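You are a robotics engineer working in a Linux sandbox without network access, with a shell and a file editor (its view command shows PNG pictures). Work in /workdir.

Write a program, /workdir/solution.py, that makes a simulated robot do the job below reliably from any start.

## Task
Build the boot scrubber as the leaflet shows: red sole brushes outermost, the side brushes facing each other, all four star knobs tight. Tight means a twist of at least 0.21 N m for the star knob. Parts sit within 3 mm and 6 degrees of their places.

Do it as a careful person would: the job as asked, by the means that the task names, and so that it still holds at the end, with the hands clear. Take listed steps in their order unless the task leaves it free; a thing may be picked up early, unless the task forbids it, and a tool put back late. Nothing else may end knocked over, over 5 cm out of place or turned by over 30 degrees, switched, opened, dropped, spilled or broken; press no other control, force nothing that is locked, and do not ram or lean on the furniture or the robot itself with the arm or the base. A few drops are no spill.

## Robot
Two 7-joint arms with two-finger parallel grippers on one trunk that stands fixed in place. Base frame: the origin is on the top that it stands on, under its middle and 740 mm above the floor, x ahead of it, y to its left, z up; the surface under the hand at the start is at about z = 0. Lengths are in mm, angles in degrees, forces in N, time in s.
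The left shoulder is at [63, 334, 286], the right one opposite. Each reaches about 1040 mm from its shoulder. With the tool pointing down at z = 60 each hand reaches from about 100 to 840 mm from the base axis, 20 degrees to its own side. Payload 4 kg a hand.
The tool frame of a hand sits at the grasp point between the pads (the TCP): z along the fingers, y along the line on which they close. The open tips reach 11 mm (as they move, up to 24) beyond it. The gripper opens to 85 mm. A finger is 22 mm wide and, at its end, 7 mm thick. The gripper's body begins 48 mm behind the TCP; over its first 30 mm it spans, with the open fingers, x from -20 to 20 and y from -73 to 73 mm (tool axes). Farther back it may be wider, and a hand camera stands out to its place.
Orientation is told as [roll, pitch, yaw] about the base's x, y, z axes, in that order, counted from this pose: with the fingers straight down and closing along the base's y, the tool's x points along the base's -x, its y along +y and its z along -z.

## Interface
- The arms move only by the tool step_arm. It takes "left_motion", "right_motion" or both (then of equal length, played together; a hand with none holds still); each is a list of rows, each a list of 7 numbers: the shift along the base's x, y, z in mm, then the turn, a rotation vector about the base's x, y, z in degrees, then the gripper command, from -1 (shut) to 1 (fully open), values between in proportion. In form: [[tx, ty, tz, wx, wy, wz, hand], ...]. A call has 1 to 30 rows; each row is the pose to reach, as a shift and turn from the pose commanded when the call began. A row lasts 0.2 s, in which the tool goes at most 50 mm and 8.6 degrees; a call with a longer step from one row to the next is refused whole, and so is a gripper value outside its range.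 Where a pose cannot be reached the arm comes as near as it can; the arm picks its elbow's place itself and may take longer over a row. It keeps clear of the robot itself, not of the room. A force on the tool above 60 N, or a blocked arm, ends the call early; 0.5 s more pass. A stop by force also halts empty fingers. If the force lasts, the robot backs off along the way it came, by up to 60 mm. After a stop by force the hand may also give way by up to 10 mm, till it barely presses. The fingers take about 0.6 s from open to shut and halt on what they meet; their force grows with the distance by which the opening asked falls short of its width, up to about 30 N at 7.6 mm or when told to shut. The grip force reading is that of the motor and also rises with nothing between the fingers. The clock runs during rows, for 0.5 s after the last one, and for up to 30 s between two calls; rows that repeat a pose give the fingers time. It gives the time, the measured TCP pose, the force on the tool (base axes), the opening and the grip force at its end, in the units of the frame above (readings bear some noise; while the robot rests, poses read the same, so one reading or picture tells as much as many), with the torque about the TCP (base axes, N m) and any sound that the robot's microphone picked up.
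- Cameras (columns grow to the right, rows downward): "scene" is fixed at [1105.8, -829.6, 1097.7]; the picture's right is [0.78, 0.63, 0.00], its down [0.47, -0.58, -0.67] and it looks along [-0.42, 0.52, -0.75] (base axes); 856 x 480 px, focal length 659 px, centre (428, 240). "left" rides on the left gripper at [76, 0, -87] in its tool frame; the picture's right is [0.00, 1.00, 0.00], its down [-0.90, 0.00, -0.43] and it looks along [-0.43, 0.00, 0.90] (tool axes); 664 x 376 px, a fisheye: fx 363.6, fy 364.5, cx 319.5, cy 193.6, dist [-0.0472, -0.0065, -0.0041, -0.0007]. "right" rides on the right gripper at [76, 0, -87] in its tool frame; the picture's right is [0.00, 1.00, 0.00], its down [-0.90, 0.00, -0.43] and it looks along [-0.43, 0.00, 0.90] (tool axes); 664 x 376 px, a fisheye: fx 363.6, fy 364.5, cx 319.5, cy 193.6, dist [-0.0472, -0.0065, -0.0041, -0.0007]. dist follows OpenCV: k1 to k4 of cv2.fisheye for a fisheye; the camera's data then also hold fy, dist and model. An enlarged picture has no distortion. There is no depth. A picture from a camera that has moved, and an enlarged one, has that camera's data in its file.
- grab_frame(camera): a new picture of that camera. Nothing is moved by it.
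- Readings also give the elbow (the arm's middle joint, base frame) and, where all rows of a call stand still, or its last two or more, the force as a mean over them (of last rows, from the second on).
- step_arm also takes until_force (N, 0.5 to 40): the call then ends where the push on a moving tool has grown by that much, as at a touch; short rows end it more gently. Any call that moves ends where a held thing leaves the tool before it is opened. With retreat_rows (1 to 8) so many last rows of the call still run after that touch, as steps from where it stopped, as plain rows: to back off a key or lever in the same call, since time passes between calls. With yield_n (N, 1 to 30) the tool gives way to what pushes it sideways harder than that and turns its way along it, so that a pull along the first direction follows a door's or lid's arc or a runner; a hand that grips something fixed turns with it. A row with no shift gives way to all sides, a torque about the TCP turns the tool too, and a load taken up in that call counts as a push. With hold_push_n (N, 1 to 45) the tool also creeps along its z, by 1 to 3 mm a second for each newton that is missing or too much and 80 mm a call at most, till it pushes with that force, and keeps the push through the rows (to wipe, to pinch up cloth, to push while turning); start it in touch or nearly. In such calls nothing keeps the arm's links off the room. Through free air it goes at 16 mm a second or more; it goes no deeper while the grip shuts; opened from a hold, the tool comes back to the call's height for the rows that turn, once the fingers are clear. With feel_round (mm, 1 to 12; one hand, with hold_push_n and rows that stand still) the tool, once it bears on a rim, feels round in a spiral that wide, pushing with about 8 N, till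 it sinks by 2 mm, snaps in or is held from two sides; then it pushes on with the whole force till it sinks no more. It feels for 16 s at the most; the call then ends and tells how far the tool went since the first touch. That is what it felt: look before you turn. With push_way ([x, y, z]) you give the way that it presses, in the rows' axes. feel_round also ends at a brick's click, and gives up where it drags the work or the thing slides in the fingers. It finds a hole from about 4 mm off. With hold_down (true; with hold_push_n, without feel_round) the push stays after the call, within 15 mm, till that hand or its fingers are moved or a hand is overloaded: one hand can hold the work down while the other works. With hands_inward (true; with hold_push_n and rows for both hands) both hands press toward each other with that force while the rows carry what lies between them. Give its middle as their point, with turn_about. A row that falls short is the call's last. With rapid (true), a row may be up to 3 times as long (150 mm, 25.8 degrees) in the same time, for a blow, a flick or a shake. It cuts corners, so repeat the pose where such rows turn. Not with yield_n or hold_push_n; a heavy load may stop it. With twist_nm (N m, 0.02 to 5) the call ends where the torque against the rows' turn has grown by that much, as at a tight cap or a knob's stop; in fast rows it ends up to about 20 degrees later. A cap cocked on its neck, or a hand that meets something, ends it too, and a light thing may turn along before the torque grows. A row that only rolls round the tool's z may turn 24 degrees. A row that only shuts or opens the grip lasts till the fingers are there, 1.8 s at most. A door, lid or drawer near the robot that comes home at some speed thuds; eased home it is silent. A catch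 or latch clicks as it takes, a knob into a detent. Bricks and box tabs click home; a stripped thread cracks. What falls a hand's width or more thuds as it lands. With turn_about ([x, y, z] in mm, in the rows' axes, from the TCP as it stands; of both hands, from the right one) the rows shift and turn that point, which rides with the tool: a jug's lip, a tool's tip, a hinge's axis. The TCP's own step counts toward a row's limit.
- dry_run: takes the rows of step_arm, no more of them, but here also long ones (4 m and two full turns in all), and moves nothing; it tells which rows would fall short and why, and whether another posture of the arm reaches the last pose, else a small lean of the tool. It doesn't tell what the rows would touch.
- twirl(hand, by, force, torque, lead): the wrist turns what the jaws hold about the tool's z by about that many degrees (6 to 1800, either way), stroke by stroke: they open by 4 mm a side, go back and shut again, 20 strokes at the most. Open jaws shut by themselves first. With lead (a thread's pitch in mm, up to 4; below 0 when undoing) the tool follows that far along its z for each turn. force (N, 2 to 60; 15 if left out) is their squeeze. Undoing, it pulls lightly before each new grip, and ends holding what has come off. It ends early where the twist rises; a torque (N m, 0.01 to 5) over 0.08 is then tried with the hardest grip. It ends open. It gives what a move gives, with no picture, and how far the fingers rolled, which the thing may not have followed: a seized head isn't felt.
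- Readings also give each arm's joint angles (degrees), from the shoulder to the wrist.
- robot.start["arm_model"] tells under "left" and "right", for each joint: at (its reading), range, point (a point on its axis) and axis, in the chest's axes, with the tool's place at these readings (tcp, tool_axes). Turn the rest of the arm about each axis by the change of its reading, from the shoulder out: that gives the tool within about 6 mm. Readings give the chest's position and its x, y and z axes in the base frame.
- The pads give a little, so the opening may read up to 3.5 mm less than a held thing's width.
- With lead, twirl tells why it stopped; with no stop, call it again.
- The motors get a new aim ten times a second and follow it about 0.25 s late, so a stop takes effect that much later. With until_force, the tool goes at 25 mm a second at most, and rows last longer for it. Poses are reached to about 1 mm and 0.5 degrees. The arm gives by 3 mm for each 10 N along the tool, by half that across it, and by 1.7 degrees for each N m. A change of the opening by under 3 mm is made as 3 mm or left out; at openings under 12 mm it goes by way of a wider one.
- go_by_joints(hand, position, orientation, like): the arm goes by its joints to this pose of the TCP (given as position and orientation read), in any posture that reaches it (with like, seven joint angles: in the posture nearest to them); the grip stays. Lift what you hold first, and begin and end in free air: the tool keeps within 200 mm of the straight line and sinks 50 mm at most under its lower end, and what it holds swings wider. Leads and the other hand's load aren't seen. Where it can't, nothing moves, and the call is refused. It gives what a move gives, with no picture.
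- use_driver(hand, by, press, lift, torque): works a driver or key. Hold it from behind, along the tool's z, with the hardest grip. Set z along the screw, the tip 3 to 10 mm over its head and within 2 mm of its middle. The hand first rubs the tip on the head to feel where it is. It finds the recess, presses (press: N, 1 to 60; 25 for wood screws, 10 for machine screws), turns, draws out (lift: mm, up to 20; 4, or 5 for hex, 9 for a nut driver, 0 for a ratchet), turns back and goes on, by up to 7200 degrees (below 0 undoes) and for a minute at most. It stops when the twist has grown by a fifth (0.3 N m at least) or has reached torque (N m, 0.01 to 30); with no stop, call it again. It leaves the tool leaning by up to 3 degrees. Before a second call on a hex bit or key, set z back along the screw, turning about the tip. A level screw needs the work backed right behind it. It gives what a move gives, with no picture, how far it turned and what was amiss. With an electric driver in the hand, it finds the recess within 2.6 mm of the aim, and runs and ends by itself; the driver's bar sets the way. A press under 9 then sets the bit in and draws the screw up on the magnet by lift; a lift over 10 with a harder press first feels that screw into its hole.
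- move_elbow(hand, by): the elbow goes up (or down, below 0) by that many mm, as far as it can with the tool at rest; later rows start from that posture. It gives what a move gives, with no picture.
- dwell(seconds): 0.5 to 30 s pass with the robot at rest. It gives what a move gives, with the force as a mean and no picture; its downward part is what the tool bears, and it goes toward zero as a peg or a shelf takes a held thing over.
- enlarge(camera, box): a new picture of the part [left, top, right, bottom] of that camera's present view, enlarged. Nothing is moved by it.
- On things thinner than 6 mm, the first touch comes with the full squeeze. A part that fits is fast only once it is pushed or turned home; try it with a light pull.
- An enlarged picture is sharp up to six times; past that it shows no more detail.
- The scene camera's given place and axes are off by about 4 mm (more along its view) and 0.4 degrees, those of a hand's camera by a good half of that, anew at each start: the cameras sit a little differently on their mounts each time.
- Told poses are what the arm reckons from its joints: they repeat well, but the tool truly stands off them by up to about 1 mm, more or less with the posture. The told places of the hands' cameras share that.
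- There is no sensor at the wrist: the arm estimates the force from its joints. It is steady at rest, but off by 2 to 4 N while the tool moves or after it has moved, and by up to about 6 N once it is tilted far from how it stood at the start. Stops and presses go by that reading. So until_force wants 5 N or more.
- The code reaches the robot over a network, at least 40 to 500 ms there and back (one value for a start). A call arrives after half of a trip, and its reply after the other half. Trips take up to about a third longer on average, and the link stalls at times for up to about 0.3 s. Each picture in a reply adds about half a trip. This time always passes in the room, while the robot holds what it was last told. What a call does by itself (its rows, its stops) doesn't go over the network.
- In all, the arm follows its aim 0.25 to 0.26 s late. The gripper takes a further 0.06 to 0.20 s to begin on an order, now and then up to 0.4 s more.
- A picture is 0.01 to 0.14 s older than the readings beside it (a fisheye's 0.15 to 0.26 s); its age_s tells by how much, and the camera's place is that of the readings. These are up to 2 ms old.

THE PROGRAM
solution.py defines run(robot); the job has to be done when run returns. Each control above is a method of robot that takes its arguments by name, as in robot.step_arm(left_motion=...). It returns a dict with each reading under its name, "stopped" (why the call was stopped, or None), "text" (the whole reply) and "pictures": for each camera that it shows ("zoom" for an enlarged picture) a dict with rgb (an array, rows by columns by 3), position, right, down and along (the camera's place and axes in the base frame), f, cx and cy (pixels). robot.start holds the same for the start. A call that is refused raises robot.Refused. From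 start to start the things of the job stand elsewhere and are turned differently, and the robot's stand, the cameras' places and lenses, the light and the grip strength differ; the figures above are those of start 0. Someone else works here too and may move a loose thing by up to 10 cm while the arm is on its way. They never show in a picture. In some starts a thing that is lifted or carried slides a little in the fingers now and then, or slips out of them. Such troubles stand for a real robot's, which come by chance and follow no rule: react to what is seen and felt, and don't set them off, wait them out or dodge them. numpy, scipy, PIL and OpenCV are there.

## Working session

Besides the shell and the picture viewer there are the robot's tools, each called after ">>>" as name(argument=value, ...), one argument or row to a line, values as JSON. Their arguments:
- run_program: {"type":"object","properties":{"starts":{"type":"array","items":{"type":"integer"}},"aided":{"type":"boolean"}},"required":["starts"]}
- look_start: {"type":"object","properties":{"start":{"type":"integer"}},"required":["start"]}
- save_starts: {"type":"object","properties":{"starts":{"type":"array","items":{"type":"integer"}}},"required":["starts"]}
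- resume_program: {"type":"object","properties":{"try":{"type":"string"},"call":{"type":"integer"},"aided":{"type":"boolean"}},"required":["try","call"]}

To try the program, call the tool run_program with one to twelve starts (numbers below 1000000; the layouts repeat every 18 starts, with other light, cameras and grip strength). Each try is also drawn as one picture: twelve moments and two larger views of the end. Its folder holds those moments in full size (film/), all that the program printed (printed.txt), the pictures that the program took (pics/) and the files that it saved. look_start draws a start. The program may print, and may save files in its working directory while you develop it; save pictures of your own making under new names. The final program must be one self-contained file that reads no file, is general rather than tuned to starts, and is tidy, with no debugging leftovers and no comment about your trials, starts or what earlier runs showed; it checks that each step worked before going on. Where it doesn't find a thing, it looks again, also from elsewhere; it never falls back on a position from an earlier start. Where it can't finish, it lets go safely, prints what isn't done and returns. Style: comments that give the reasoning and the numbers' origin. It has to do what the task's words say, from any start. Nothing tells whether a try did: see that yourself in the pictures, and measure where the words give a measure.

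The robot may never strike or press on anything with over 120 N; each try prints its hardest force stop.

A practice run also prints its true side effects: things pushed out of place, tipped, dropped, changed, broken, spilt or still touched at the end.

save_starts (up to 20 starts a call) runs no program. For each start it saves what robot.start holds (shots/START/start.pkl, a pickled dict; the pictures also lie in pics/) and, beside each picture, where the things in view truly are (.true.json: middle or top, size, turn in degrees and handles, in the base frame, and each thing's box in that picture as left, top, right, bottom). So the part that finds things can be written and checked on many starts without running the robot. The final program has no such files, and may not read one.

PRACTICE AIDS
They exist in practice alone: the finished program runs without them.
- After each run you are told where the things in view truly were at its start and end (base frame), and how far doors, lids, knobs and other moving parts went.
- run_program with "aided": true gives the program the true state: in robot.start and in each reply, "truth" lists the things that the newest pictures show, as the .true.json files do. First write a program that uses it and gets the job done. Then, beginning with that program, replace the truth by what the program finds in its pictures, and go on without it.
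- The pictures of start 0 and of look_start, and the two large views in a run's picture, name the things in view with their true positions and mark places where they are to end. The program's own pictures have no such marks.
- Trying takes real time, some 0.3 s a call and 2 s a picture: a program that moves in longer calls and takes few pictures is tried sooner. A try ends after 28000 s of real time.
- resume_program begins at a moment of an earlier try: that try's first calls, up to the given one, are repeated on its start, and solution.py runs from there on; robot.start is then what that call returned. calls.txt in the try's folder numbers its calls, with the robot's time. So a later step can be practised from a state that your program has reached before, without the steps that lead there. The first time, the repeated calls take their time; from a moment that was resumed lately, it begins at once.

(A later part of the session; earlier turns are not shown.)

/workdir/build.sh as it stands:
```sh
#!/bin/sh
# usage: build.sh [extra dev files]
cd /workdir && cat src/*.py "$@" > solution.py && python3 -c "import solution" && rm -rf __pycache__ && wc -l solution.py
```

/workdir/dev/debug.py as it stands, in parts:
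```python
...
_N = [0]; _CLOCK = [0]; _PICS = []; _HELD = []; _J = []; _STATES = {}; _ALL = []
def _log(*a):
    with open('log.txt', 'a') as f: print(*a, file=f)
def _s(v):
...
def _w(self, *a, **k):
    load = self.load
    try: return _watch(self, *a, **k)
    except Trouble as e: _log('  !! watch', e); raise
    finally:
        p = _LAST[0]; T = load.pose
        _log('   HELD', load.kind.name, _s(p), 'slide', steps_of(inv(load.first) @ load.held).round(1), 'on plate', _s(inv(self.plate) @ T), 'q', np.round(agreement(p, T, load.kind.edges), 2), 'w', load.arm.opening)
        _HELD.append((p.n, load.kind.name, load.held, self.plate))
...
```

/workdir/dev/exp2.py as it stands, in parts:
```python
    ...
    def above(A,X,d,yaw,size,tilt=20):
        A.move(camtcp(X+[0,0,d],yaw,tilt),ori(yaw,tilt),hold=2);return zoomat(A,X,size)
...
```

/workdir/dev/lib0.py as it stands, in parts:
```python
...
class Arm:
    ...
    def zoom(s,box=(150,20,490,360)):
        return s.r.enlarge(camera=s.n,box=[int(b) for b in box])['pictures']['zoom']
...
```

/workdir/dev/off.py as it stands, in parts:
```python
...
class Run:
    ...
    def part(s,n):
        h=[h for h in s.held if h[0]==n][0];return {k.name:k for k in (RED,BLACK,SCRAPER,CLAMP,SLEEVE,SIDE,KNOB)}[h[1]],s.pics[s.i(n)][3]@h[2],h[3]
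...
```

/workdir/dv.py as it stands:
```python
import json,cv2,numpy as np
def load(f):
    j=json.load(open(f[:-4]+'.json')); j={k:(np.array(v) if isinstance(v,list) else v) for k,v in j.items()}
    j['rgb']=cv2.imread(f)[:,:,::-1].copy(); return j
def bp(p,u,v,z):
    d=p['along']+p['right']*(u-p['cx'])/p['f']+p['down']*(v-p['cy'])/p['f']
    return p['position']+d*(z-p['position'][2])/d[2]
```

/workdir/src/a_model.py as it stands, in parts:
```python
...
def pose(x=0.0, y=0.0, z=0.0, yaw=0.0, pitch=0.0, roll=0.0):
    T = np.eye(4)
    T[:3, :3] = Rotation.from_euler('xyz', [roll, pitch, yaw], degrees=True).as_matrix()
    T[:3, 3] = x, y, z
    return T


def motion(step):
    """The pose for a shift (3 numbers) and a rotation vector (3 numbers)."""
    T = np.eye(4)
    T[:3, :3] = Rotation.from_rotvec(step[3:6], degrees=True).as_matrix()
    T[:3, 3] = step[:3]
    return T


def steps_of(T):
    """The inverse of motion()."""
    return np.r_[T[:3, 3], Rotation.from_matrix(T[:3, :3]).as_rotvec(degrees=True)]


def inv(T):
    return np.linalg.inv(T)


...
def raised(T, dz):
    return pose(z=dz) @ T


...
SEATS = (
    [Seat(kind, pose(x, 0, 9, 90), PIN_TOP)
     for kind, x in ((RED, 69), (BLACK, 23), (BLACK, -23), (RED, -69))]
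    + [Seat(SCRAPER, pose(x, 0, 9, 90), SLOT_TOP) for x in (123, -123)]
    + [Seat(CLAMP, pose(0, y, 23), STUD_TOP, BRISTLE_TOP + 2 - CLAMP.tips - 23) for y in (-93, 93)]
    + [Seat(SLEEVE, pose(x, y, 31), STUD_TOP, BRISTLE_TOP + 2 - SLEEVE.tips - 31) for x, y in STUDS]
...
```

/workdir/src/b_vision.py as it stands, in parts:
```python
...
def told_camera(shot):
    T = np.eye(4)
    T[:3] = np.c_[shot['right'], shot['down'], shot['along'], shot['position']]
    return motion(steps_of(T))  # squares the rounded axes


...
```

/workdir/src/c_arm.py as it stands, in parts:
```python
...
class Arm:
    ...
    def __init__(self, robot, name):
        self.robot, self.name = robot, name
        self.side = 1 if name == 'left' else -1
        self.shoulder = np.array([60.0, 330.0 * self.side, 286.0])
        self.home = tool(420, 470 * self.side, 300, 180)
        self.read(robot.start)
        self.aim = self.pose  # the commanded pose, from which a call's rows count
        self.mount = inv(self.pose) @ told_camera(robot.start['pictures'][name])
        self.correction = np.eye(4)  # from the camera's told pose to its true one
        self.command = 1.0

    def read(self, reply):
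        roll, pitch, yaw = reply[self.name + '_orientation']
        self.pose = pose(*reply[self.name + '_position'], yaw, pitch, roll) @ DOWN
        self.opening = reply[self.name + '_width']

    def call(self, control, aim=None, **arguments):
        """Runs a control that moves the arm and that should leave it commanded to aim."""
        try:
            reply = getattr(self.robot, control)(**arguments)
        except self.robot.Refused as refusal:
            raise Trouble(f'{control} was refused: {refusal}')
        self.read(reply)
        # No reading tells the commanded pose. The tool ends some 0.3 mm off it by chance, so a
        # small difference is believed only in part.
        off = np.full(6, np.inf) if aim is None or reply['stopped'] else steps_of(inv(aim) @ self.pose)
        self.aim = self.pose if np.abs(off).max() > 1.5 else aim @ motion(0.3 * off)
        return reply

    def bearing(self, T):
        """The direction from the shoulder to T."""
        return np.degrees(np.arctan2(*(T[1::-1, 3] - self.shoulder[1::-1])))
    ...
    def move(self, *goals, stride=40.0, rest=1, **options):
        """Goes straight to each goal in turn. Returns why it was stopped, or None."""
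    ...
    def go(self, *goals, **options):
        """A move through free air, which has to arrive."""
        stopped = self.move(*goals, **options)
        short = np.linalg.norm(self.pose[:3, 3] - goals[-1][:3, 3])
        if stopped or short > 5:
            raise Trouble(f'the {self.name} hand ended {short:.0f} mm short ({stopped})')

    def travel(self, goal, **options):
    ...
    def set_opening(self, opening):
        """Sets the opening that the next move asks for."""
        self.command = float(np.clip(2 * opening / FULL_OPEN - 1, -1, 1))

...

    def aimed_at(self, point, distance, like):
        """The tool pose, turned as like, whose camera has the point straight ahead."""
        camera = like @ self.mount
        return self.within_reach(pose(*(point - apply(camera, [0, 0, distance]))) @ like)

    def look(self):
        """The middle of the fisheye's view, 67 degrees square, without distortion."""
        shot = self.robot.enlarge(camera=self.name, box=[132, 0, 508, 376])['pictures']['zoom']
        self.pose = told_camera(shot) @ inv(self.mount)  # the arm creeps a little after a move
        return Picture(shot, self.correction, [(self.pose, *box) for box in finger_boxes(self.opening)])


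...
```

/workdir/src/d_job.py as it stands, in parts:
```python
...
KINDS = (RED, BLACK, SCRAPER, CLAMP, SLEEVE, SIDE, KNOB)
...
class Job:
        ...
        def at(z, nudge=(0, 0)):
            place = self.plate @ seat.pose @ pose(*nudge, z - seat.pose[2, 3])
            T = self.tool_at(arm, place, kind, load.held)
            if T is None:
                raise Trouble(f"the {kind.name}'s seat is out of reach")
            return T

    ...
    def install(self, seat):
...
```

```bash
cd /workdir && grep -h -E "HELD|!!|>> install|sits" runs/007_start6/log.txt | sed -e 's/on plate//; s/spacer //; s/  */ /g; s/\[ /[/g; s/r-\?0.[0-9] //' | cut -c1-130 | awk '/install.*clamp bar#6/{f=1} f' | head -100
```

```text
>> install [clamp bar#6] call 194
 HELD clamp bar pic209 slide [-0.4 0. -0.9 -0. 0.3 0. ] <-5.3 3.1 165.6 p0.2 y179.8> q [0.96 0.45] w 24.0
 HELD clamp bar pic211 slide [-0.5 0. -0.5 0. -0.2 0. ] <0.2 -91.2 123.9 p-0.6 y179.9> q [0.97 0.45] w 24.0
 HELD clamp bar pic214 slide [-0.5 0. -0.4 0. -0.5 0. ] <-0.5 -92.1 98.4 p-0.5 y-179.9> q [0.99 0.45] w 24.0
 HELD clamp bar pic216 slide [-0.5 0.1 0.1 -0. -0.9 0. ] <-0.0 -92.2 54.1 p-0.5 y-179.9> q [0.66 0.45] w 24.0
 sits [clamp bar#6] -> [[-0.55 -0.39 -0.03 -0. 0. 0.02] [0.72 1.00]] pic221 
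>> install [clamp bar#7] call 221
 HELD clamp bar pic233 slide [-0.4 0. -0.9 -0. 0.3 0.1] <-4.2 2.2 166.0 p0.5 y179.9> q [0.96 0.44] w 24.0
 HELD clamp bar pic235 slide [-0.6 0. -1. -0. 0.1 0. ] <0.0 95.3 122.6 p-0.1 y179.9> q [0.97 0.45] w 24.0
 HELD clamp bar pic238 slide [-0.4 0. -0.1 0. -2.2 -0.1] <0.1 94.7 99.7 p-2.8 y179.8> q [0.99 0.45] w 24.0
 HELD clamp bar pic240 slide [-0.2 0. 0.9 -0. -7.1 0.1] <-0.2 94.2 85.2 p-6.2 y-180.0> q [0.69 0.44] w 24.0
 !! mount the clamp bar sticks on the way down
 HELD clamp bar pic254 slide [-0.4 0.1 -0.9 -0. 0.2 0.1] <-5.6 2.9 165.4 p0.2 y180.0> q [0.97 0.44] w 24.0
 HELD clamp bar pic256 slide [-0.5 0.1 -1. -0. 0.1 0.1] <-0.0 95.2 122.8 p-0.3 y179.7> q [0.97 0.44] w 24.0
 HELD clamp bar pic259 slide [-0.3 0.1 -0. 0. -2.2 -0. ] <-0.2 94.8 99.9 p-2.6 y179.6> q [0.97 0.44] w 24.0
 HELD clamp bar pic261 slide [-0.2 0.1 0.8 -0. -6.8 0.2] <-0.1 93.9 54.0 p-4.9 y-180.0> q [0.67 0.44] w 24.0
 sits [clamp bar#7] -> [[-1.14 -0.38 -0.43 0. 0. -0.01] [0.72 1.00]] pic265 
>> install [sleeve#8] call 265
 HELD sleeve pic277 slide [0. 0.1 0.5 0. 0. -0. ] <81.0 77.1 149.1 p0.1 y-41.8> q [0.89 0.61] w 19.5
 HELD sleeve pic279 slide [0. 0.1 0.6 0. 0. -0. ] <99.2 93.4 123.2 p0.1 y-41.4> q [0.88 0.61] w 19.5
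 HELD sleeve pic282 slide [0. 0.1 0.4 0. 0. -0. ] <99.3 93.3 97.5 p0.1 y-41.9> q [0.9 0.61] w 19.5
 !! watch the sleeve has slid in the fingers
 HELD sleeve pic284 slide [0.7 1.7 10.7 -0. 0. -0. ] <100.7 94.0 50.3 p0.1 y-41.9> q [0.46 0.64] w 19.5
 !! mount the sleeve has slid in the fingers
 HELD sleeve pic298 slide [0. 0.1 0.5 0. -0. -0. ] <81.3 76.0 149.8 p-0.2 y-41.3> q [0.89 0.61] w 19.5
 HELD sleeve pic300 slide [0. 0.1 0.5 0. 0. -0. ] <99.2 93.6 123.1 p-0.2 y-41.3> q [0.88 0.61] w 19.5
 HELD sleeve pic303 slide [-0. 0. 0.1 0. 0. -0. ] <98.9 93.3 97.5 p0.3 y-41.3> q [0.9 0.61] w 19.5
 !! watch the sleeve isn't to be seen as it was taken
 HELD sleeve pic305 slide [-0. 0. 0.1 0. 0. -0. ] <99.0 93.4 39.6 p0.3 y-41.3> q [0.56 0.61] w 19.5
 !! mount the sleeve isn't to be seen as it was taken
 HELD sleeve pic319 slide [0. 0. 0.3 0. 0. -0. ] <81.3 77.7 149.9 p0.1 y-41.6> q [0.93 0.59] w 19.2
 HELD sleeve pic321 slide [0. 0. 0.4 0. 0. -0. ] <99.0 93.6 123.0 p0.1 y-41.6> q [0.88 0.59] w 19.2
 HELD sleeve pic324 slide [0. 0.1 0.4 -0. 0. -0. ] <99.3 93.5 98.0 p0.1 y-41.6> q [0.88 0.59] w 19.2
 !! watch the sleeve isn't to be seen as it was taken
 HELD sleeve pic326 slide [0. 0.1 0.4 -0. 0. -0. ] <99.6 93.2 39.5 p0.1 y-41.6> q [0.61 0.59] w 19.2
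 !! mount the sleeve isn't to be seen as it was taken
 HELD sleeve pic340 slide [-0.2 -1.3 1.4 0. -0. -0. ] <80.3 76.2 150.7 p-0.1 y-41.6> q [0.99 0.55] w 18.3
 HELD sleeve pic342 slide [-0.2 -1.2 1.4 0. -0. -0. ] <99.3 93.9 122.8 p-0.1 y-41.6> q [0.81 0.55] w 18.3
 HELD sleeve pic345 slide [-0.2 -1.2 1.3 0. -0. -0. ] <99.5 94.6 105.4 p0.3 y-41.6> q [0.85 0.55] w 18.3
 !! mount the right hand ended 8 mm short (None)
 HELD sleeve pic360 slide [0. 0.1 0.5 0. -0. -0. ] <81.3 77.4 150.5 p-0.0 y-41.9> q [0.93 0.61] w 19.5
 HELD sleeve pic362 slide [0. 0.1 0.5 0. -0. -0. ] <99.0 93.9 122.7 p0.0 y-41.9> q [0.88 0.61] w 19.5
 HELD sleeve pic365 slide [0. 0.1 0.4 0. -0. -0. ] <99.5 93.7 97.6 p-0.0 y-41.9> q [0.9 0.61] w 19.5
 !! watch the sleeve isn't to be seen as it was taken
 HELD sleeve pic367 slide [0. 0.1 0.4 0. -0. -0. ] <99.5 93.3 39.9 p0.2 y-42.2> q [0.62 0.61] w 19.5
 !! mount the sleeve isn't to be seen as it was taken
 HELD sleeve pic381 slide [0. 0.1 0.6 0. 0. -0. ] <81.6 76.8 151.2 p-0.2 y-40.6> q [0.85 0.68] w 20.1
 HELD sleeve pic383 slide [0. 0.1 0.7 0. -0. -0. ] <99.0 94.4 123.0 p0.3 y-40.7> q [0.87 0.68] w 20.1
 HELD sleeve pic386 slide [0. 0.1 0.4 0. -0. -0. ] <99.8 95.0 105.5 p0.2 y-40.7> q [0.85 0.68] w 20.1
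 HELD sleeve pic390 slide [0. 0.2 0.8 0. -0. -0. ] <100.1 93.7 97.9 p0.2 y-40.7> q [0.85 0.68] w 20.1
 HELD sleeve pic392 slide [0. 0.1 0.7 0. -0. -0. ] <99.7 93.3 40.1 p0.2 y-40.7> q [0.7 0.68] w 20.1
 sits [sleeve#8] -> [[0.43 -1.08 -1.22 0. 0. 0. ] [0.64 1.00]] pic397 
>> install [sleeve#9] call 397
 HELD sleeve pic407 slide [-0. 0.4 0.2 -0. -0. -0. ] <-114.3 72.9 149.4 p0.3 y-26.5> q [0.88 0.61] w 19.2
 HELD sleeve pic409 slide [0. 0.4 0.4 0. -0. -0. ] <-100.7 93.6 123.2 p0.3 y-26.7> q [0.8 0.61] w 19.2
 HELD sleeve pic412 slide [0.1 0.8 1.8 -0. 0. -0. ] <-100.4 93.8 99.4 p0.3 y-26.8> q [0.76 0.61] w 19.2
 !! watch the sleeve isn't to be seen as it was taken
 HELD sleeve pic414 slide [0.1 0.8 1.8 -0. 0. -0. ] <-100.6 93.9 39.5 p0.3 y-26.8> q [0.52 0.61] w 19.2
 !! mount the sleeve isn't to be seen as it was taken
 HELD sleeve pic428 slide [0. 0.1 0.3 0. -0. -0. ] <-114.4 71.4 149.9 p0.0 y-27.5> q [0.88 0.57] w 18.3
 HELD sleeve pic430 slide [0.1 0.2 0.8 0. -0. -0. ] <-101.1 93.4 123.8 p0.0 y-27.5> q [0.83 0.57] w 18.3
 HELD sleeve pic433 slide [0. 0.1 0.5 0. -0. -0. ] <-101.4 93.1 97.8 p0.0 y-27.5> q [0.77 0.57] w 18.3
 !! watch the sleeve has slid in the fingers
 HELD sleeve pic435 slide [0.3 0.9 6.7 -0. 0. -0. ] <-100.0 93.7 46.4 p0.3 y-27.6> q [0.52 0.55] w 18.3
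 !! mount the sleeve has slid in the fingers
 HELD sleeve pic449 slide [-0. 0.1 0.5 -0. -0. -0. ] <-113.9 72.6 149.7 p0.0 y-27.3> q [0.87 0.59] w 18.3
 HELD sleeve pic451 slide [-0. 0.1 0.5 -0. -0. -0. ] <-101.1 93.7 122.5 p0.1 y-27.2> q [0.84 0.59] w 18.3
 HELD sleeve pic454 slide [-0. 0.1 0.5 -0. -0. -0. ] <-100.7 92.8 98.2 p0.1 y-27.2> q [0.81 0.59] w 18.3
 !! watch the sleeve has slid in the fingers
 HELD sleeve pic456 slide [-0.1 -0.5 -5. 0. -0. -0. ] <-101.1 92.3 34.5 p-0.0 y-26.9> q [0.57 0.59] w 18.3
 !! mount the sleeve has slid in the fingers
 HELD sleeve pic470 slide [-0. 0.1 0.5 0. -0. -0. ] <-114.0 72.0 149.5 p0.2 y-27.2> q [0.88 0.59] w 19.5
 HELD sleeve pic472 slide [-0. 0.1 0.4 0. -0. -0. ] <-100.6 93.1 122.1 p0.2 y-27.2> q [0.85 0.61] w 19.5
 HELD sleeve pic475 slide [-0. 0.1 0.5 0. -0. -0. ] <-101.0 93.6 97.6 p0.2 y-27.2> q [0.82 0.59] w 19.5
 HELD sleeve pic477 slide [0. 0.2 1.6 0. 0. -0. ] <-100.9 93.8 40.9 p0.2 y-27.2> q [0.64 0.59] w 19.5
 sits [sleeve#9] -> [[0.61 0.32 -1.08 -0. 0. 0. ] [0.70 1.00]] pic482 
>> install [sleeve#10] call 482
 HELD sleeve pic492 slide [0. 0. 0.1 0. 0. -0. ] <77.5 -103.7 149.9 p0.0 y-56.7> q [0.86 0.61] w 19.5
 HELD sleeve pic494 slide [0. 0. 0.1 0. 0. -0. ] <99.1 -92.0 122.5 p0.0 y-56.5> q [0.85 0.61] w 19.5
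 HELD sleeve pic497 slide [0. 0.1 0.2 0. 0. -0. ] <99.5 -92.0 98.0 p0.0 y-56.5> q [0.89 0.61] w 19.5
 !! watch the sleeve has slid in the fingers
 HELD sleeve pic499 slide [0.1 0.5 3.1 0. 0. -0. ] <99.9 -92.4 42.2 p0.0 y-56.5> q [0.62 0.61] w 19.5
 !! mount the sleeve has slid in the fingers
 HELD sleeve pic513 slide [0. 0. 0.2 0. -0. -0. ] <77.2 -104.3 150.3 p-0.1 y-56.3> q [0.88 0.61] w 19.5
 HELD sleeve pic515 slide [0. 0.1 0.5 0. -0. -0. ] <99.6 -91.9 122.9 p-0.0 y-56.3> q [0.85 0.61] w 19.5
 HELD sleeve pic518 slide [0. 0. 0.2 0. -0. 0. ] <99.2 -92.5 97.4 p0.1 y-56.5> q [0.89 0.61] w 19.5
 !! watch the sleeve isn't to be seen as it was taken
 HELD sleeve pic520 slide [0. 0. 0.2 0. -0. 0. ] <99.2 -92.8 39.4 p0.2 y-56.4> q [0.58 0.61] w 19.5
 !! mount the sleeve isn't to be seen as it was taken
 HELD sleeve pic534 slide [0. 0.1 0.4 0. 0. -0. ] <78.6 -103.6 145.7 p-0.1 y-56.4> q [0.83 0.61] w 19.2
 HELD sleeve pic536 slide [-0. 0. 0.2 0. -0. -0. ] <99.1 -91.8 121.3 p-0.1 y-56.4> q [0.79 0.61] w 19.2
 HELD sleeve pic539 slide [-0. 0.1 0.4 0. -0. -0. ] <99.5 -92.3 97.8 p-0.1 y-56.4> q [0.81 0.62] w 19.2
 !! watch the sleeve isn't to be seen as it was taken
 HELD sleeve pic541 slide [-0. 0.1 0.4 0. -0. -0. ] <99.2 -92.3 39.6 p0.4 y-56.4> q [0.46 0.61] w 18.9
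 !! mount the sleeve isn't to be seen as it was taken
 HELD sleeve pic555 slide [-0.1 0.1 0.2 0. -0. -0. ] <77.9 -103.8 149.9 p0.0 y-56.3> q [0.82 0.57] w 18.3
 HELD sleeve pic557 slide [-0.1 0.1 0.4 -0. -0. -0. ] <99.1 -92.8 123.0 p-0.0 y-56.3> q [0.84 0.57] w 18.3
 HELD sleeve pic560 slide [-0.1 0.1 0.2 0. -0. -0. ] <99.4 -92.3 97.3 p0.3 y-56.4> q [0.85 0.57] w 18.3
 !! watch the sleeve has slid in the fingers
 HELD sleeve pic562 slide [0.4 1.3 8.2 -0. -0. -0. ] <100.8 -92.0 48.1 p0.3 y-56.5> q [0.5 0.59] w 18.3
```

```bash
cd /workdir && sed -e 's/  */ /g; s/\[ /[/g; s/step_ //; s/ q7.*{/ {/; s/ q7 -\?[0-9]*//' runs/007_start6/log.txt | awk '/install.*clamp bar#7/{f=1} f' | head -26 | cut -c1-170; echo; grep -B7 -m1 "6 mm short" runs/007_start2/log.txt | sed -e 's/  */ /g; s/\[ /[/g; s/step_ //' | cut -c1-200; echo;  grep -B5 -m1 "6 mm short" runs/007_start3/log.txt | sed -e 's/  */ /g; s/\[ /[/g; s/step_ //' | cut -c1-200
```

```text
>> install [clamp bar#7] call 221
 222 r t 406.2 <457.1 -130.1 150.6 r0.1 p25.5 y-89.9> err [-0.1 -0.2 -0.2] F [0.2, -0.9, 1.6] [0.02, -0.01, 0.04] w 84.9 
 223 r t 407.3 <456.9 -130.0 162.7 r0.2 p25.4 y-89.9> err [-0.3 -0. 0.7] F [-2.3, -0.7, 2.3] [-0.2, -0.42, -0.17] w 84.9 
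>> fetch [clamp bar#7] call 223
 224 r t 411.3 <419.6 -470.5 300.0 r0.0 p-0.1 y179.8> err [-0.4 -0.5 -0. ] F [-1.6, -0.4, 2.3] [0.07, -0.22, -0.07] w 84.9 
 225 l t 415.8 <615.2 294.9 138.9 r0.0 p25.6 y88.2> err [-0.1 0. -0.7] F [-1.0, 1.6, 2.6] [0.04, -0.18, 0.13] w 84.9 
 227 l t 418.4 <613.7 257.9 57.9 r-0.1 p25.3 y88.1> err [0.1 -0.2 -0.2] F [-1.6, -0.9, 2.0] [0.36, -0.21, 0.23] w 41.1 
 228 l t 420.4 <613.4 258.4 35.2 r-0.1 p25.3 y88.1> err [-0.2 0.3 0.1] F [-1.8, 1.1, 3.0] [0.19, -0.25, 0.24] w 41.1 {'until_force': 10} 
 229 l t 422.1 <613.6 258.4 35.3 r-0.1 p25.3 y88.1> err [0.1 0.2 0.1] F [-1.5, 1.1, 3.4] [0.19, -0.29, 0.23] w 24.0 
 231 l t 424.0 <613.3 258.2 65.3 r0.0 p25.3 y88.1> err [-0.3 -0. 0.1] F [-0.5, 0.7, -0.5] [0.04, -0.14, 0.03] w 24.0 
 take [left clamp bar <613.1 263.9 12.9 r-0.0 p-0.0 y88.0> <612.9 258.2 35.1 r0.0 p25.5 y88.0>] -> True pic230 T <614.0 264.3 13.0 r0.0 p-0.0 y88.0>
>> mount [clamp bar#7 0] call 231
 232 l t 428.1 <465.8 -4.3 189.3 r0.2 p25.5 y175.5> err [0.1 0.2 0.5] F [-0.9, 1.1, -0.1] [-0.13, -0.03, 0.05] w 24.0 
 HELD clamp bar pic233 slide [-0.4 0. -0.9 -0. 0.3 0.1] on plate <-4.2 2.2 166.0 r0.1 p0.5 y179.9> q [0.96 0.44] w 24.0
 measure_plate [pic233] -> None pic233 plate <465.6 -5.7 -0.0 r-0.0 p0.0 y-4.6> 
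 234 l t 430.7 <477.7 87.5 145.7 r-0.2 p25.1 y175.4> err [-0.1 0.2 -0.7] F [-1.2, 0.0, 0.0] [0.09, -0.06, -0.01] w 24.0 
 HELD clamp bar pic235 slide [-0.6 0. -1. -0. 0.1 0. ] on plate <0.0 95.3 122.6 r-0.3 p-0.1 y179.9> q [0.97 0.45] w 24.0
 236 l t 433.3 <477.6 87.1 131.5 r-0.2 p25.1 y175.4> err [0.1 -0.3 -0. ] F [-0.9, 1.5, 0.4] [0.02, 0.04, 0.08] w 24.0 
 237 l t 435.3 <477.5 87.0 122.2 r-0.2 p24.7 y175.4> err [-0. -0.4 0.7] F [-1.1, -0.6, 3.1] [0.04, 0.04, 0.09] w 24.0 {'until_force': 10} 
 HELD clamp bar pic238 slide [-0.4 0. -0.1 0. -2.2 -0.1] on plate <0.1 94.7 99.7 r-0.2 p-2.8 y179.8> q [0.99 0.45] w 24.0
 239 l t 438.0 <476.9 86.9 106.3 r0.3 p26.2 y175.7> err [0.2 -0.5 30.6] F [-2.1, 0.3, 2.2] [0.0, -0.36, 0.05] w 24.0 {'until_force': 12} ["stopped in row 7 (left hand): t
 HELD clamp bar pic240 slide [-0.2 0. 0.9 -0. -7.1 0.1] on plate <-0.2 94.2 85.2 r0.2 p-6.2 y-180.0> q [0.69 0.44] w 24.0
 !! mount the clamp bar sticks on the way down
 241 l t 440.5 <476.7 88.0 162.3 r-0.1 p25.8 y175.6> err [-0.2 1.1 0.3] F [-0.7, 2.4, -0.6] [-0.28, -0.09, -0.06] w 24.0 
>> set_down [<614.0 264.3 13.0 r0.0 p-0.0 y88.0>] call 241
 242 l t 444.8 <615.3 262.5 79.7 r-0.2 p32.3 y88.3> err [0.6 0.3 -0.3] F [-0.6, 0.5, 1.0] [0.13, -0.16, 0.1] w 24.0 

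 measure_plate [pic186] -> None pic186 plate <614.8 -12.6 -0.0 r-0.0 p0.0 y2.0> 
 187 l t 317.2 <627.1 -106.1 148.1 r0.1 p23.2 y-177.8> err [0.4 0.1 -0.3] F [0.0, -0.4, -1.4] [0.1, -0.04, 0.09] w 23.9 q7 -44 
 HELD clamp bar pic188 slide [-0.2 -0.1 -4.6 0. 3.2 -0. ] on plate <1.0 -94.6 121.7 r-0.0 p0.8 y-179.9> q [0.97 0.44] w 23.9
 189 l t 319.6 <627.2 -105.9 134.7 r0.3 p22.7 y-177.8> err [0.3 0.2 0.3] F [-0.2, 0.9, -0.1] [0.0, 0.09, 0.02] w 23.9 q7 -43 
 190 l t 321.7 <627.3 -106.7 130.3 r0.2 p22.8 y-177.9> err [0.4 -0.6 5.9] F [-2.6, -0.4, 6.3] [0.31, -0.3, 0.13] w 23.9 q7 -44 {'until_force': 10} 
 HELD clamp bar pic191 slide [-0.2 -0. -4.6 0. 3.3 0. ] on plate <1.1 -95.5 104.0 r0.1 p0.6 y-180.0> q [1. 0.44] w 23.9
 192 l t 323.4 <626.9 -106.0 134.0 r0.1 p22.4 y-177.9> err [-0.4 0.7 -6.3] F [-2.0, 0.2, -2.2] [0.14, -0.3, -0.25] w 23.9 q7 -43 
 !! mount the left hand ended 6 mm short (None)

 149 r t 296.5 <693.6 37.2 73.5 r-0.1 p25.5 y-89.5> err [1. 0.7 5.8] F [-0.9, -2.6, 4.7] [0.38, 0.53, 0.07] w 4.9 q7 79 {'until_force': 10} 
 !! watch the scraper bar isn't to be seen as it was taken
 HELD scraper bar pic150 slide [-0. -0. -0. -0. 0. 0.1] on plate <123.8 0.0 29.0 r-0.0 p-0.1 y90.1> q [0. 0.43] w 4.9
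 !! mount the scraper bar isn't to be seen as it was taken
 151 r t 299.4 <692.2 36.9 156.4 r-0.1 p25.4 y-89.5> err [-1.4 -0.3 -5.6] F [0.1, -1.1, -3.0] [0.33, 0.12, -0.01] w 4.9 q7 75 
 !! recover the right hand ended 6 mm short (None)
```

```bash
cd /workdir && cat > l.sh <<'E'
#!/bin/sh
# l.sh run pattern before after
grep -B${3:-5} -A${4:-5} -m${5:-1} -E "$2" runs/$1/log.txt | sed -e 's/  */ /g; s/\[ /[/g; s/step_ //; s/on plate //; s/spacer //g; s/ q7 -\?[0-9]*//; s/\] \[[-0-9., ]*\] w/] w/' | cut -c1-${6:-190}
E
chmod +x l.sh; ./l.sh 007_start2 "held thing left" 7 6; echo; ./l.sh 007_start6 "has slipped" 7 9; echo; grep -h HELD runs/007_start*/log.txt | grep -v sleeve | awk -F'[][]' '{split($2,a," "); if (a[3]<-2.5) print $1, $2}' | sed -e 's/  */ /g' | awk '{k=$2; if(k!=p || ($(NF-3)-z)^2>1) print; p=k; z=$(NF-3)}' | head -30
```

```text
 238 l t 408.4 <656.2 311.1 139.1 r-0.1 p25.3 y93.5> err [-0.4 0.3 -0.3] F [2.7, -0.6, -0.9] w 85.3 
 240 l t 410.9 <659.2 272.3 58.3 r0.1 p25.4 y93.5> err [0.1 -0.5 0.2] F [2.1, -0.1, -2.2] w 40.7 
 241 l t 412.8 <659.6 272.7 34.6 r0.1 p25.3 y93.4> err [0.5 -0.1 -0.5] F [-0.2, -0.5, 0.0] w 40.7 {'until_force': 10} 
 242 l t 414.4 <659.6 272.6 34.4 r0.1 p25.3 y93.4> err [0.3 -0.2 -0.6] F [0.1, -0.4, 0.0] w 23.9 
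 244 l t 416.1 <659.1 272.8 65.1 r0.1 p25.4 y93.5> err [-0.3 0.1 0.3] F [1.0, -0.6, -4.0] w 23.9 
 take [left clamp bar <659.1 280.3 13.0 r0.0 p-0.0 y93.3> <659.4 274.5 35.1 r0.0 p25.5 y93.3>] -> True pic243 T <659.4 279.1 13.0 r0.0 p-0.0 y93.7>
>> mount [clamp bar#6 3] call 244
 245 l t 417.6 <654.7 243.2 164.8 r-0.1 p25.2 y102.7> err [39.8 256.4 -23.7] F [1.0, 0.1, -2.1] w 0.0 ['stopped in row 5 (left hand): the held thing left the tool; the commanded pose is now 
 !! mount the left hand ended 261 mm short (stopped in row 5 (left hand): the held thing left the tool; the commanded pose is now the measured one)
>> fetch [clamp bar#6] call 245
 246 l t 419.6 <708.3 317.3 139.8 r0.1 p25.5 y93.4> err [-0.1 -0.2 0.1] F [0.0, 0.0, -1.0] w 84.8 
 248 l t 422.1 <711.4 281.1 58.5 r-0.1 p25.5 y93.4> err [-0.3 -0.1 0.4] F [1.9, -1.2, 0.0] w 41.6 
 249 l t 424.0 <711.3 281.5 34.8 r-0.1 p25.5 y93.4> err [-0.4 0.3 -0.3] F [2.0, 0.4, 0.0] w 41.6 {'until_force': 10} 
 250 l t 425.4 <711.4 281.5 35.1 r-0.1 p25.5 y93.4> err [-0.2 0.2 0.1] F [2.3, 0.2, 0.2] w 23.9 

 34 r t 83.5 <493.6 -282.4 86.5 r-0.1 p25.6 y-86.8> err [-0.3 0.3 0.1] F [-1.4, -0.4, 3.6] w 45.3 
 35 r t 86.7 <493.5 -282.7 33.6 r-0.1 p25.6 y-86.8> err [-0.4 -0. 0.2] F [-1.5, -2.6, 0.9] w 45.3 {'until_force': 10} 
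 36 r t 88.3 <493.6 -282.9 33.8 r-0.1 p25.6 y-86.7> err [-0.2 -0.2 0.3] F [-1.8, -2.5, 1.2] w 27.9 
 38 r t 90.2 <493.4 -282.9 63.2 r-0.1 p25.5 y-86.8> err [-0.3 -0.2 -0.4] F [-0.9, 0.3, 0.6] w 21.9 
 take [right red sole brush <494.3 -286.9 5.1 r-0.0 p0.0 y93.4> <494.0 -283.0 33.6 r0.0 p25.5 y-86.6>] -> True pic37 T <494.0 -287.3 5.0 r-0.0 p-0.0 y93.3>
>> mount [red sole brush#0 0] call 38
 39 r t 93.5 <465.2 -7.2 190.4 r-0.1 p25.3 y-94.3> err [0.2 0.4 0.6] F [-1.9, -0.7, 2.1] w 21.9 
 !! watch the red sole brush has slipped from the fingers
 HELD red sole brush pic40 slide [0. -0. 0. 0. 0. -0.] <0.1 -6.2 161.2 r0.0 p0.3 y90.2> q [0.07 0.43] w 21.9
 !! mount the red sole brush has slipped from the fingers
>> set_down [<494.0 -287.3 5.0 r-0.0 p-0.0 y93.3>] call 40
 41 r t 97.2 <493.2 -282.6 78.3 r-0.1 p25.6 y-86.7> err [0.1 0.4 -0.3] F [-0.8, 0.6, -0.9] w 21.9 
 42 r t 99.3 <493.2 -283.5 62.9 r-0.1 p25.6 y-86.7> err [0.1 -0.5 33.3] F [-1.8, -0.3, 4.8] w 21.9 {'until_force': 10} ["stopped in row 6 (right hand): the force on the tool changed by as mu
 43 r t 100.8 <493.2 -283.4 62.9 r-0.1 p25.6 y-86.7> err [0. 0.1 0. ] F [-1.2, 0.7, 2.3] w 35.1 
 44 r t 102.6 <492.9 -282.5 162.3 r0.0 p25.5 y-86.7> err [-0.3 1. 0.3] F [-2.1, -0.4, -0.1] w 35.1 
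>> fetch [red sole brush#0] call 44
 45 r t 104.2 <495.5 -318.6 138.5 r0.1 p25.5 y-86.7> err [0.5 0.3 -0.4] F [-2.0, -1.2, 1.2] w 85.2 

 HELD black sole brush pic63 slide 0.6 0.1 -4.4 0. -3.1 0.1
 HELD clamp bar pic219 slide -0.3 -0.2 -3.6 0. 2.1 -0.4
 HELD clamp bar pic188 slide -0.2 -0.1 -4.6 0. 3.2 -0. 
 HELD clamp bar pic276 slide -0.5 -0.1 -3.3 0. 2.6 -0.2
 HELD black sole brush pic65 slide 0.4 0.1 -2.9 0. -2.1 0.1
 HELD clamp bar pic274 slide -0.5 0.1 -2.6 -0. 1.5 0.1
```

```bash
cd /workdir && python3 - <<'E'
p='src/c_arm.py';s=open(p).read()
s=s.replace("""        self.mount = inv(self.pose) @ told_camera(robot.start['pictures'][name])
""","""        self.mount = inv(self.pose) @ told_camera(self.shot())
""")
s=s.replace("""        # No reading tells the commanded pose. The tool ends some 0.3 mm off it by chance, so a
        # small difference is believed only in part.
        off = np.full(6, np.inf) if aim is None or reply['stopped'] else steps_of(inv(aim) @ self.pose)
        self.aim = self.pose if np.abs(off).max() > 1.5 else aim @ motion(0.3 * off)
""","""        # No reading tells the commanded pose. The tool ends some 0.3 mm off it by chance, so a
        # small difference is believed only in part; a larger one is the arm giving to a push.
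        if aim is None or reply['stopped']:
            self.aim = self.pose
        else:
            off = steps_of(inv(aim) @ self.pose)
            self.aim = aim @ motion(0.3 * off * (np.abs(off).max() < 2.5))
""")
s=s.replace("""        if stopped or short > 5:
""","""        if stopped or short > 5:
            self.aim = self.pose
""")
s=s.replace("""    def look(self):
        \"\"\"The middle of the fisheye's view, 67 degrees square, without distortion.\"\"\"
        shot = self.robot.enlarge(camera=self.name, box=[132, 0, 508, 376])['pictures']['zoom']
""","""    def shot(self):
        \"\"\"The middle of the fisheye's view, 67 degrees square, without distortion.\"\"\"
        return self.robot.enlarge(camera=self.name, box=[132, 0, 508, 376])['pictures']['zoom']

    def look(self):
        shot = self.shot()
""")
open(p,'w').write(s)
E
cat > dev/mkresume.py <<'E'
# mkresume.py run index_of_seat -> dev/_resume.py ; prints the call to resume from
import sys,pickle,base64
S=pickle.load(open(f'/workdir/runs/{sys.argv[1]}/dbg.pkl','rb'))[2]
n=[k for k,v in S.items() if v['done']==int(sys.argv[2])][0]
open('/workdir/dev/_resume.py','w').write(f'''
import base64 as _b
_ST=_pk.loads(_b.b64decode({base64.b64encode(pickle.dumps(S[n]))!r}))
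_N[0]={n}
def _build(self):
    self.plate=_ST['plate']; self.done=list(SEATS[:_ST['done']])
    for a,c,m in zip(self.arms,_ST['corr'],_ST['command']): a.correction,a.command=c,m
    self.seen={{k:_ST['seen'][k.name] for k in KINDS}}
    self.finish() if hasattr(self,'finish') else [(self.install(s),self.done.append(s)) for s in SEATS[len(self.done):]]
Job.build=_build
''')
print('resume from',n)
E
python3 dev/mkresume.py 007_start1 14; sed -n '/install.*star knob/,$p' runs/007_start1/log.txt | sed -e 's/  */ /g; s/\[ /[/g; s/step_ //' | cut -c1-200 | grep -v "^ [0-9]"; grep -E "side brush" runs/007_start1/log.txt | grep -E "HELD|sits" | sed -e 's/  */ /g; s/\[ /[/g' | cut -c1-150; sed -n '386,402p' runs/007_start1/calls.txt | tr '\n' ';'
```

```text
resume from 389
>> install [star knob#14] call 389
>> fetch [star knob#14] call 389
 take [left star knob <528.1 417.8 5.2 r-0.0 p-0.0 y26.9> <528.1 417.8 32.3 r0.0 p0.0 y91.6>] -> True pic395 T <529.4 418.8 5.0 r0.0 p-0.0 y25.4>
>> mount [star knob#14 0] call 396
 HELD star knob pic398 slide [-0.6 -1.1 1.7 -0. -0. -0.1] on plate <109.7 90.1 162.8 r-0.1 p-0.2 y88.4> q [0.87 0.9 ] w 32.1
 measure_plate [pic398] -> None pic398 plate <495.7 -2.9 -0.0 r0.0 p-0.0 y1.8> 
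 HELD star knob pic400 slide [-0.6 -1.2 1.8 -0. 0. 0. ] on plate <101.8 94.4 123.8 r-0.1 p-0.2 y88.3> q [0.86 0.9 ] w 32.1
 !! screw knobs are next
 HELD side brush pic343 slide [0.1 0.1 0.4 -0. -0.1 0. ] on plate <13.1 -15.6 159.6 r0.1 p0.0 y0.1> q [0.96 0.51] w 64.0
 HELD side brush pic345 slide [0.2 0.2 0.7 -0. -0.3 0. ] on plate <0.8 -92.9 123.5 r0.0 p-0.4 y-0.1> q [0.99 0.51] w 64.0
 HELD side brush pic348 slide [0.3 0.2 0.7 -0. -0.3 0. ] on plate <0.0 -92.8 99.0 r-0.3 p0.0 y0.0> q [0.99 0.51] w 64.0
 HELD side brush pic350 slide [0.2 0.2 0.3 -0. 0.1 -0. ] on plate <0.0 -92.7 61.6 r0.0 p0.1 y-0.1> q [0.72 0.51] w 64.0
 sits [side brush#12] -> [[0.08 -0.2 -0.2 -0. -0. 0.38] [0.79 1.00]] pic356 
 HELD side brush pic366 slide [-0.1 0.1 -0.2 -0. 0.1 0. ] on plate <-13.7 17.7 158.4 r-0.2 p-0.1 y-179.8> q [0.99 0.49] w 64.0
 HELD side brush pic368 slide [-0. 0.1 0. 0. 0. 0. ] on plate <1.3 94.4 123.6 r-0.2 p-0.2 y-179.7> q [1. 0.49] w 64.0
 HELD side brush pic371 slide [-0.1 0.1 0.1 0. 0.1 0. ] on plate <1.2 94.7 105.3 r-0.2 p-0.1 y-179.8> q [1. 0.49] w 64.0
 HELD side brush pic375 slide [-0.1 0.1 0. 0. 0.2 -0. ] on plate <0.3 95.0 105.2 r-0.2 p-0.0 y-179.8> q [1. 0.49] w 64.0
 HELD side brush pic379 slide [-0.1 0.1 0.2 -0. 0.1 0. ] on plate <2.4 94.5 105.6 r-0.2 p-0.2 y-179.8> q [1. 0.49] w 64.0
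 HELD side brush pic383 slide [-0.1 0.1 0.1 -0. 0.2 -0. ] on plate <0.4 93.3 98.6 r-0.2 p-0.1 y-179.8> q [1. 0.49] w 64.0
 HELD side brush pic385 slide [0.1 0.1 0.2 -0. 0.3 -0.1] on plate <0.1 93.4 62.0 r-0.1 p0.0 y-179.9> q [0.81 0.49] w 64.0
 sits [side brush#13] -> [[0.41 1.59 -0.17 -0. -0. 0.05] [0.74 1.00]] pic389 
386 645.8 s step_arm;387 647.2 s step_arm;388 650.7 s step_arm;389 650.8 s enlarge;390 654.0 s step_arm;391 654.1 s enlarge;392 655.7 s step_arm;393 658.0 s step_arm;394 659.4 s step_arm;395 659.6 s enlarge;396 660.9 s step_arm;397 664.4 s step_arm;398 664.6 s enlarge;399 666.2 s step_arm;400 666.3 s enlarge;401 668.3 s step_arm;
```

View /workdir/runs/007_start1/film.png

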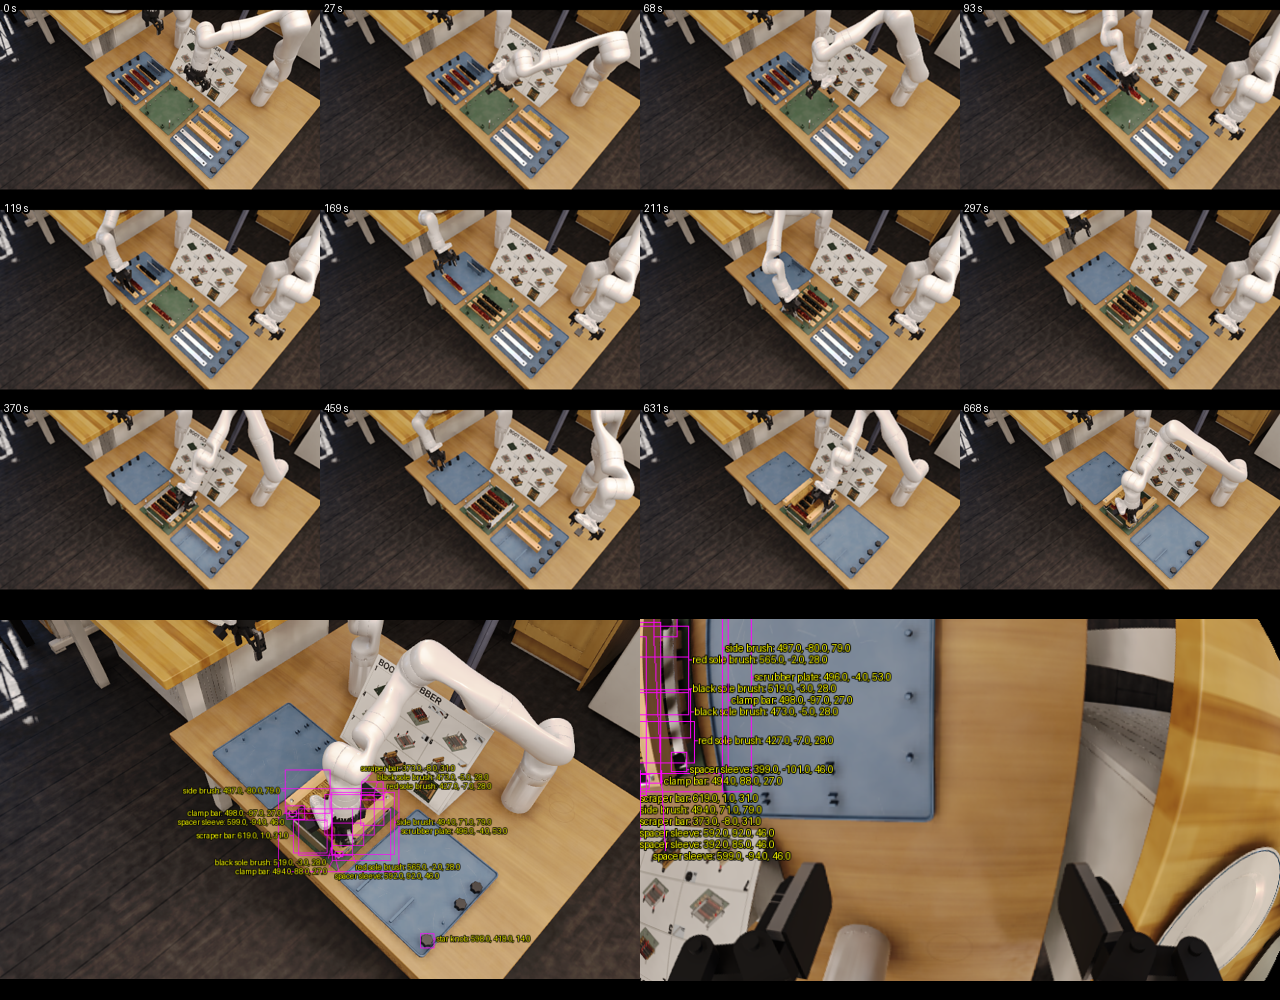

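```bash
cd /workdir && python3 - <<'E'
p='src/c_arm.py';s=open(p).read()
s=s.replace("""    def aimed_at(""","""    def press(self, force, turn, rows):
        \"\"\"Pushes along the fingers while it turns clockwise, as seen from above.\"\"\"
        steps = [[0, 0, 0, 0, 0, -turn * (k + 1) / rows, self.command] for k in range(rows)]
        return self.call('step_arm', hold_push_n=force, **{self.name + '_motion': steps})

    def aimed_at(""")
open(p,'w').write(s)
E
cat > dev/x_knob.py <<'E'

def _screw(self, seat, at):
    arm = self.load.arm
    z = lambda tag: _log('   Z', tag, _s(inv(self.plate) @ arm.pose @ held))
    held = self.load.held
    z('before')
    arm.move(at(seat.entry - 6), stride=1, until_force=6); z('touch')
    arm.look()
    arm.press(8, 0, 6); z('press')
    arm.press(8, 90, 12); z('turn')
    arm.look()
    self.load = None
    for k in range(4):
        r = arm.call('twirl', hand=arm.name, by=720 if k == 0 else 1800, force=20, torque=0.35, lead=1.25); z('twirl')
        arm.look()
        print(r['stopped'], '|', r['text'].split('\n')[0][:300])
        if r['stopped']: break
    arm.set_opening(50)
    arm.go(raised(arm.aim, 50))
    arm.look()
    raise SystemError
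Job.screw = _screw
E
./build.sh dev/debug.py dev/_resume.py dev/x_knob.py
```

```text
1033 solution.py
```

>>> resume_program(
  try="007_start1",
  call=388,
)

```text
start 1: the program ran to its end; ended at 863 s after 27 calls; force stops 0; side effects: none; picture: runs/008_start1/film.png
truly, at the start (base frame, mm): scrubber plate middle [496.0, -4.0, 53.0], turned 92.0 degrees; red sole brush middle [539.0, -279.0, 24.0], turned 89.0 degrees; black sole brush middle [597.0, -280.0, 24.0], turned 89.0 degrees; black sole brush middle [423.0, -278.0, 24.0], turned 89.0 degrees; red sole brush middle [481.0, -279.0, 24.0], turned 89.0 degrees; scraper bar middle [367.0, -280.0, 27.0], turned 89.0 degrees; clamp bar middle [608.0, 260.0, 17.0], turned 90.0 degrees; side brush middle [478.0, 260.0, 23.0], turned 90.0 degrees; scraper bar middle [327.0, -280.0, 27.0], turned 89.0 degrees; clamp bar middle [554.0, 260.0, 17.0], turned 90.0 degrees; side brush middle [378.0, 260.0, 23.0], turned 90.0 degrees; spacer sleeve middle [588.0, -430.0, 20.0], turned 89.0 degrees; spacer sleeve middle [518.0, -429.0, 20.0], turned 89.0 degrees; spacer sleeve middle [448.0, -428.0, 20.0], turned 89.0 degrees; spacer sleeve middle [378.0, -427.0, 20.0], turned 89.0 degrees; star knob middle [598.0, 418.0, 14.0], turned 90.0 degrees
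truly, at the end (base frame, mm): scrubber plate middle [496.0, -4.0, 53.0], turned 92.0 degrees; red sole brush middle [427.0, -7.0, 28.0], turned 92.0 degrees; black sole brush middle [519.0, -3.0, 28.0], turned 92.0 degrees; black sole brush middle [473.0, -5.0, 28.0], turned 92.0 degrees; red sole brush middle [565.0, -2.0, 28.0], turned 92.0 degrees; scraper bar middle [619.0, 1.0, 31.0], turned 92.0 degrees; clamp bar middle [493.0, 88.0, 27.0], turned -178.0 degrees; side brush middle [494.0, 73.0, 79.0], turned -178.0 degrees; scraper bar middle [373.0, -8.0, 31.0], turned 92.0 degrees; clamp bar middle [498.0, -97.0, 27.0], turned -179.0 degrees; side brush middle [497.0, -80.0, 79.0], turned 2.0 degrees; spacer sleeve middle [592.0, 92.0, 46.0], turned 35.0 degrees; spacer sleeve middle [392.0, 86.0, 47.0], turned 48.0 degrees; spacer sleeve middle [399.0, -101.0, 46.0], turned 31.0 degrees; spacer sleeve middle [599.0, -94.0, 46.0], turned 19.0 degrees; star knob middle [598.0, 418.0, 14.0], turned 90.0 degrees
None | clock: 736.9
None | clock: 799.3
the twist at the wrist rose to the torque asked for | clock: 861.3
self.done.append(s)) for s in SEATS[len(self.done):]]
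                                                   ~~~~~~~~~~~~^^^
  File "solution.py", line 981, in w
    try: r = f(self, *a, **k)
             ~^^^^^^^^^^^^^^^
  File "solution.py", line 891, in install
    self.mount(seat, attempt)
    ~~~~~~~~~~^^^^^^^^^^^^^^^
  File "solution.py", line 981, in w
    try: r = f(self, *a, **k)
             ~^^^^^^^^^^^^^^^
  File "solution.py", line 845, in mount
    return self.screw(seat, at)
           ~~~~~~~~~~^^^^^^^^^^
  File "solution.py", line 1032, in _screw
    raise SystemError
SystemError

done 14 calls 416 clock 862.8 real 588 cpu 2
```

```bash
cd /workdir; sed -e 's/  */ /g; s/\[ /[/g; s/step_ //' runs/008_start1/log.txt | cut -c1-330 | tail -32; cat > /tmp/t.py <<'E'
exec(open('/workdir/dev/off.py').read())
fs=sorted(glob.glob('/workdir/runs/008_start1/pics/*zoom.png'))
print(len(fs))
ims=[cv2.imread(f)[120:560,112:552] for f in fs[-8:]]
ims=[cv2.resize(i,None,fx=.75,fy=.75,interpolation=cv2.INTER_AREA) for i in ims]
cv2.imwrite('/workdir/pics/a.png',np.vstack([np.hstack(ims[:4]),np.hstack(ims[4:])]))
E
python3 /tmp/t.py
```

```text
 Z twirl <99.1 90.8 103.5 r0.5 p-0.0 y-2.0>
 411 twirl l t 799.3 <591.8 91.6 127.5 r1.3 p-0.2 y-33.8> F [-0.4, 1.8, 0.7] [-0.19, 0.13, -0.02] w 47.5 q7 164 {'by': 1800, 'force': 20, 'torque': 0.35, 'lead': 1.25} ['fingers rolled: 820.0', 'strokes: 6']
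 Z twirl <97.8 92.5 101.6 r0.5 p1.0 y-101.8>
 413 twirl l t 861.3 <591.4 91.8 126.0 r-1.3 p0.8 y174.0> F [-0.4, 2.5, 0.5] [-0.29, -0.06, -0.08] w 47.2 q7 -17 {'by': 1800, 'force': 20, 'torque': 0.35, 'lead': 1.25} ['fingers rolled: 435.0', 'strokes: 6', 'stopped: the twist at the wrist rose to the torque asked for']
 Z twirl <100.5 92.9 100.2 r-1.4 p-1.0 y106.0>
 415 l t 862.8 <591.4 91.7 176.9 r-1.3 p0.8 y174.0> err [-0. -0.1 0.9] F [-0.4, 2.3, 0.9] [-0.33, 0.01, 0.03] w 50.5 q7 -17 
Traceback (most recent call last):
 File "solution.py", line 997, in run
 try: _run(_Robot(robot))
 ~~~~^^^^^^^^^^^^^^^
 File "solution.py", line 913, in run
 job.build()
 ~~~~~~~~~^^
 File "solution.py", line 1010, in _build
 self.finish() if hasattr(self,'finish') else [(self.install(s),self.done.append(s)) for s in SEATS[len(self.done):]]
 ~~~~~~~~~~~~^^^
 File "solution.py", line 981, in w
 try: r = f(self, *a, **k)
 ~^^^^^^^^^^^^^^^
 File "solution.py", line 891, in install
 self.mount(seat, attempt)
 ~~~~~~~~~~^^^^^^^^^^^^^^^
 File "solution.py", line 981, in w
 try: r = f(self, *a, **k)
 ~^^^^^^^^^^^^^^^
 File "solution.py", line 845, in mount
 return self.screw(seat, at)
 ~~~~~~~~~~^^^^^^^^^^
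 File "solution.py", line 1032, in _screw
 raise SystemError
SystemError

12
```

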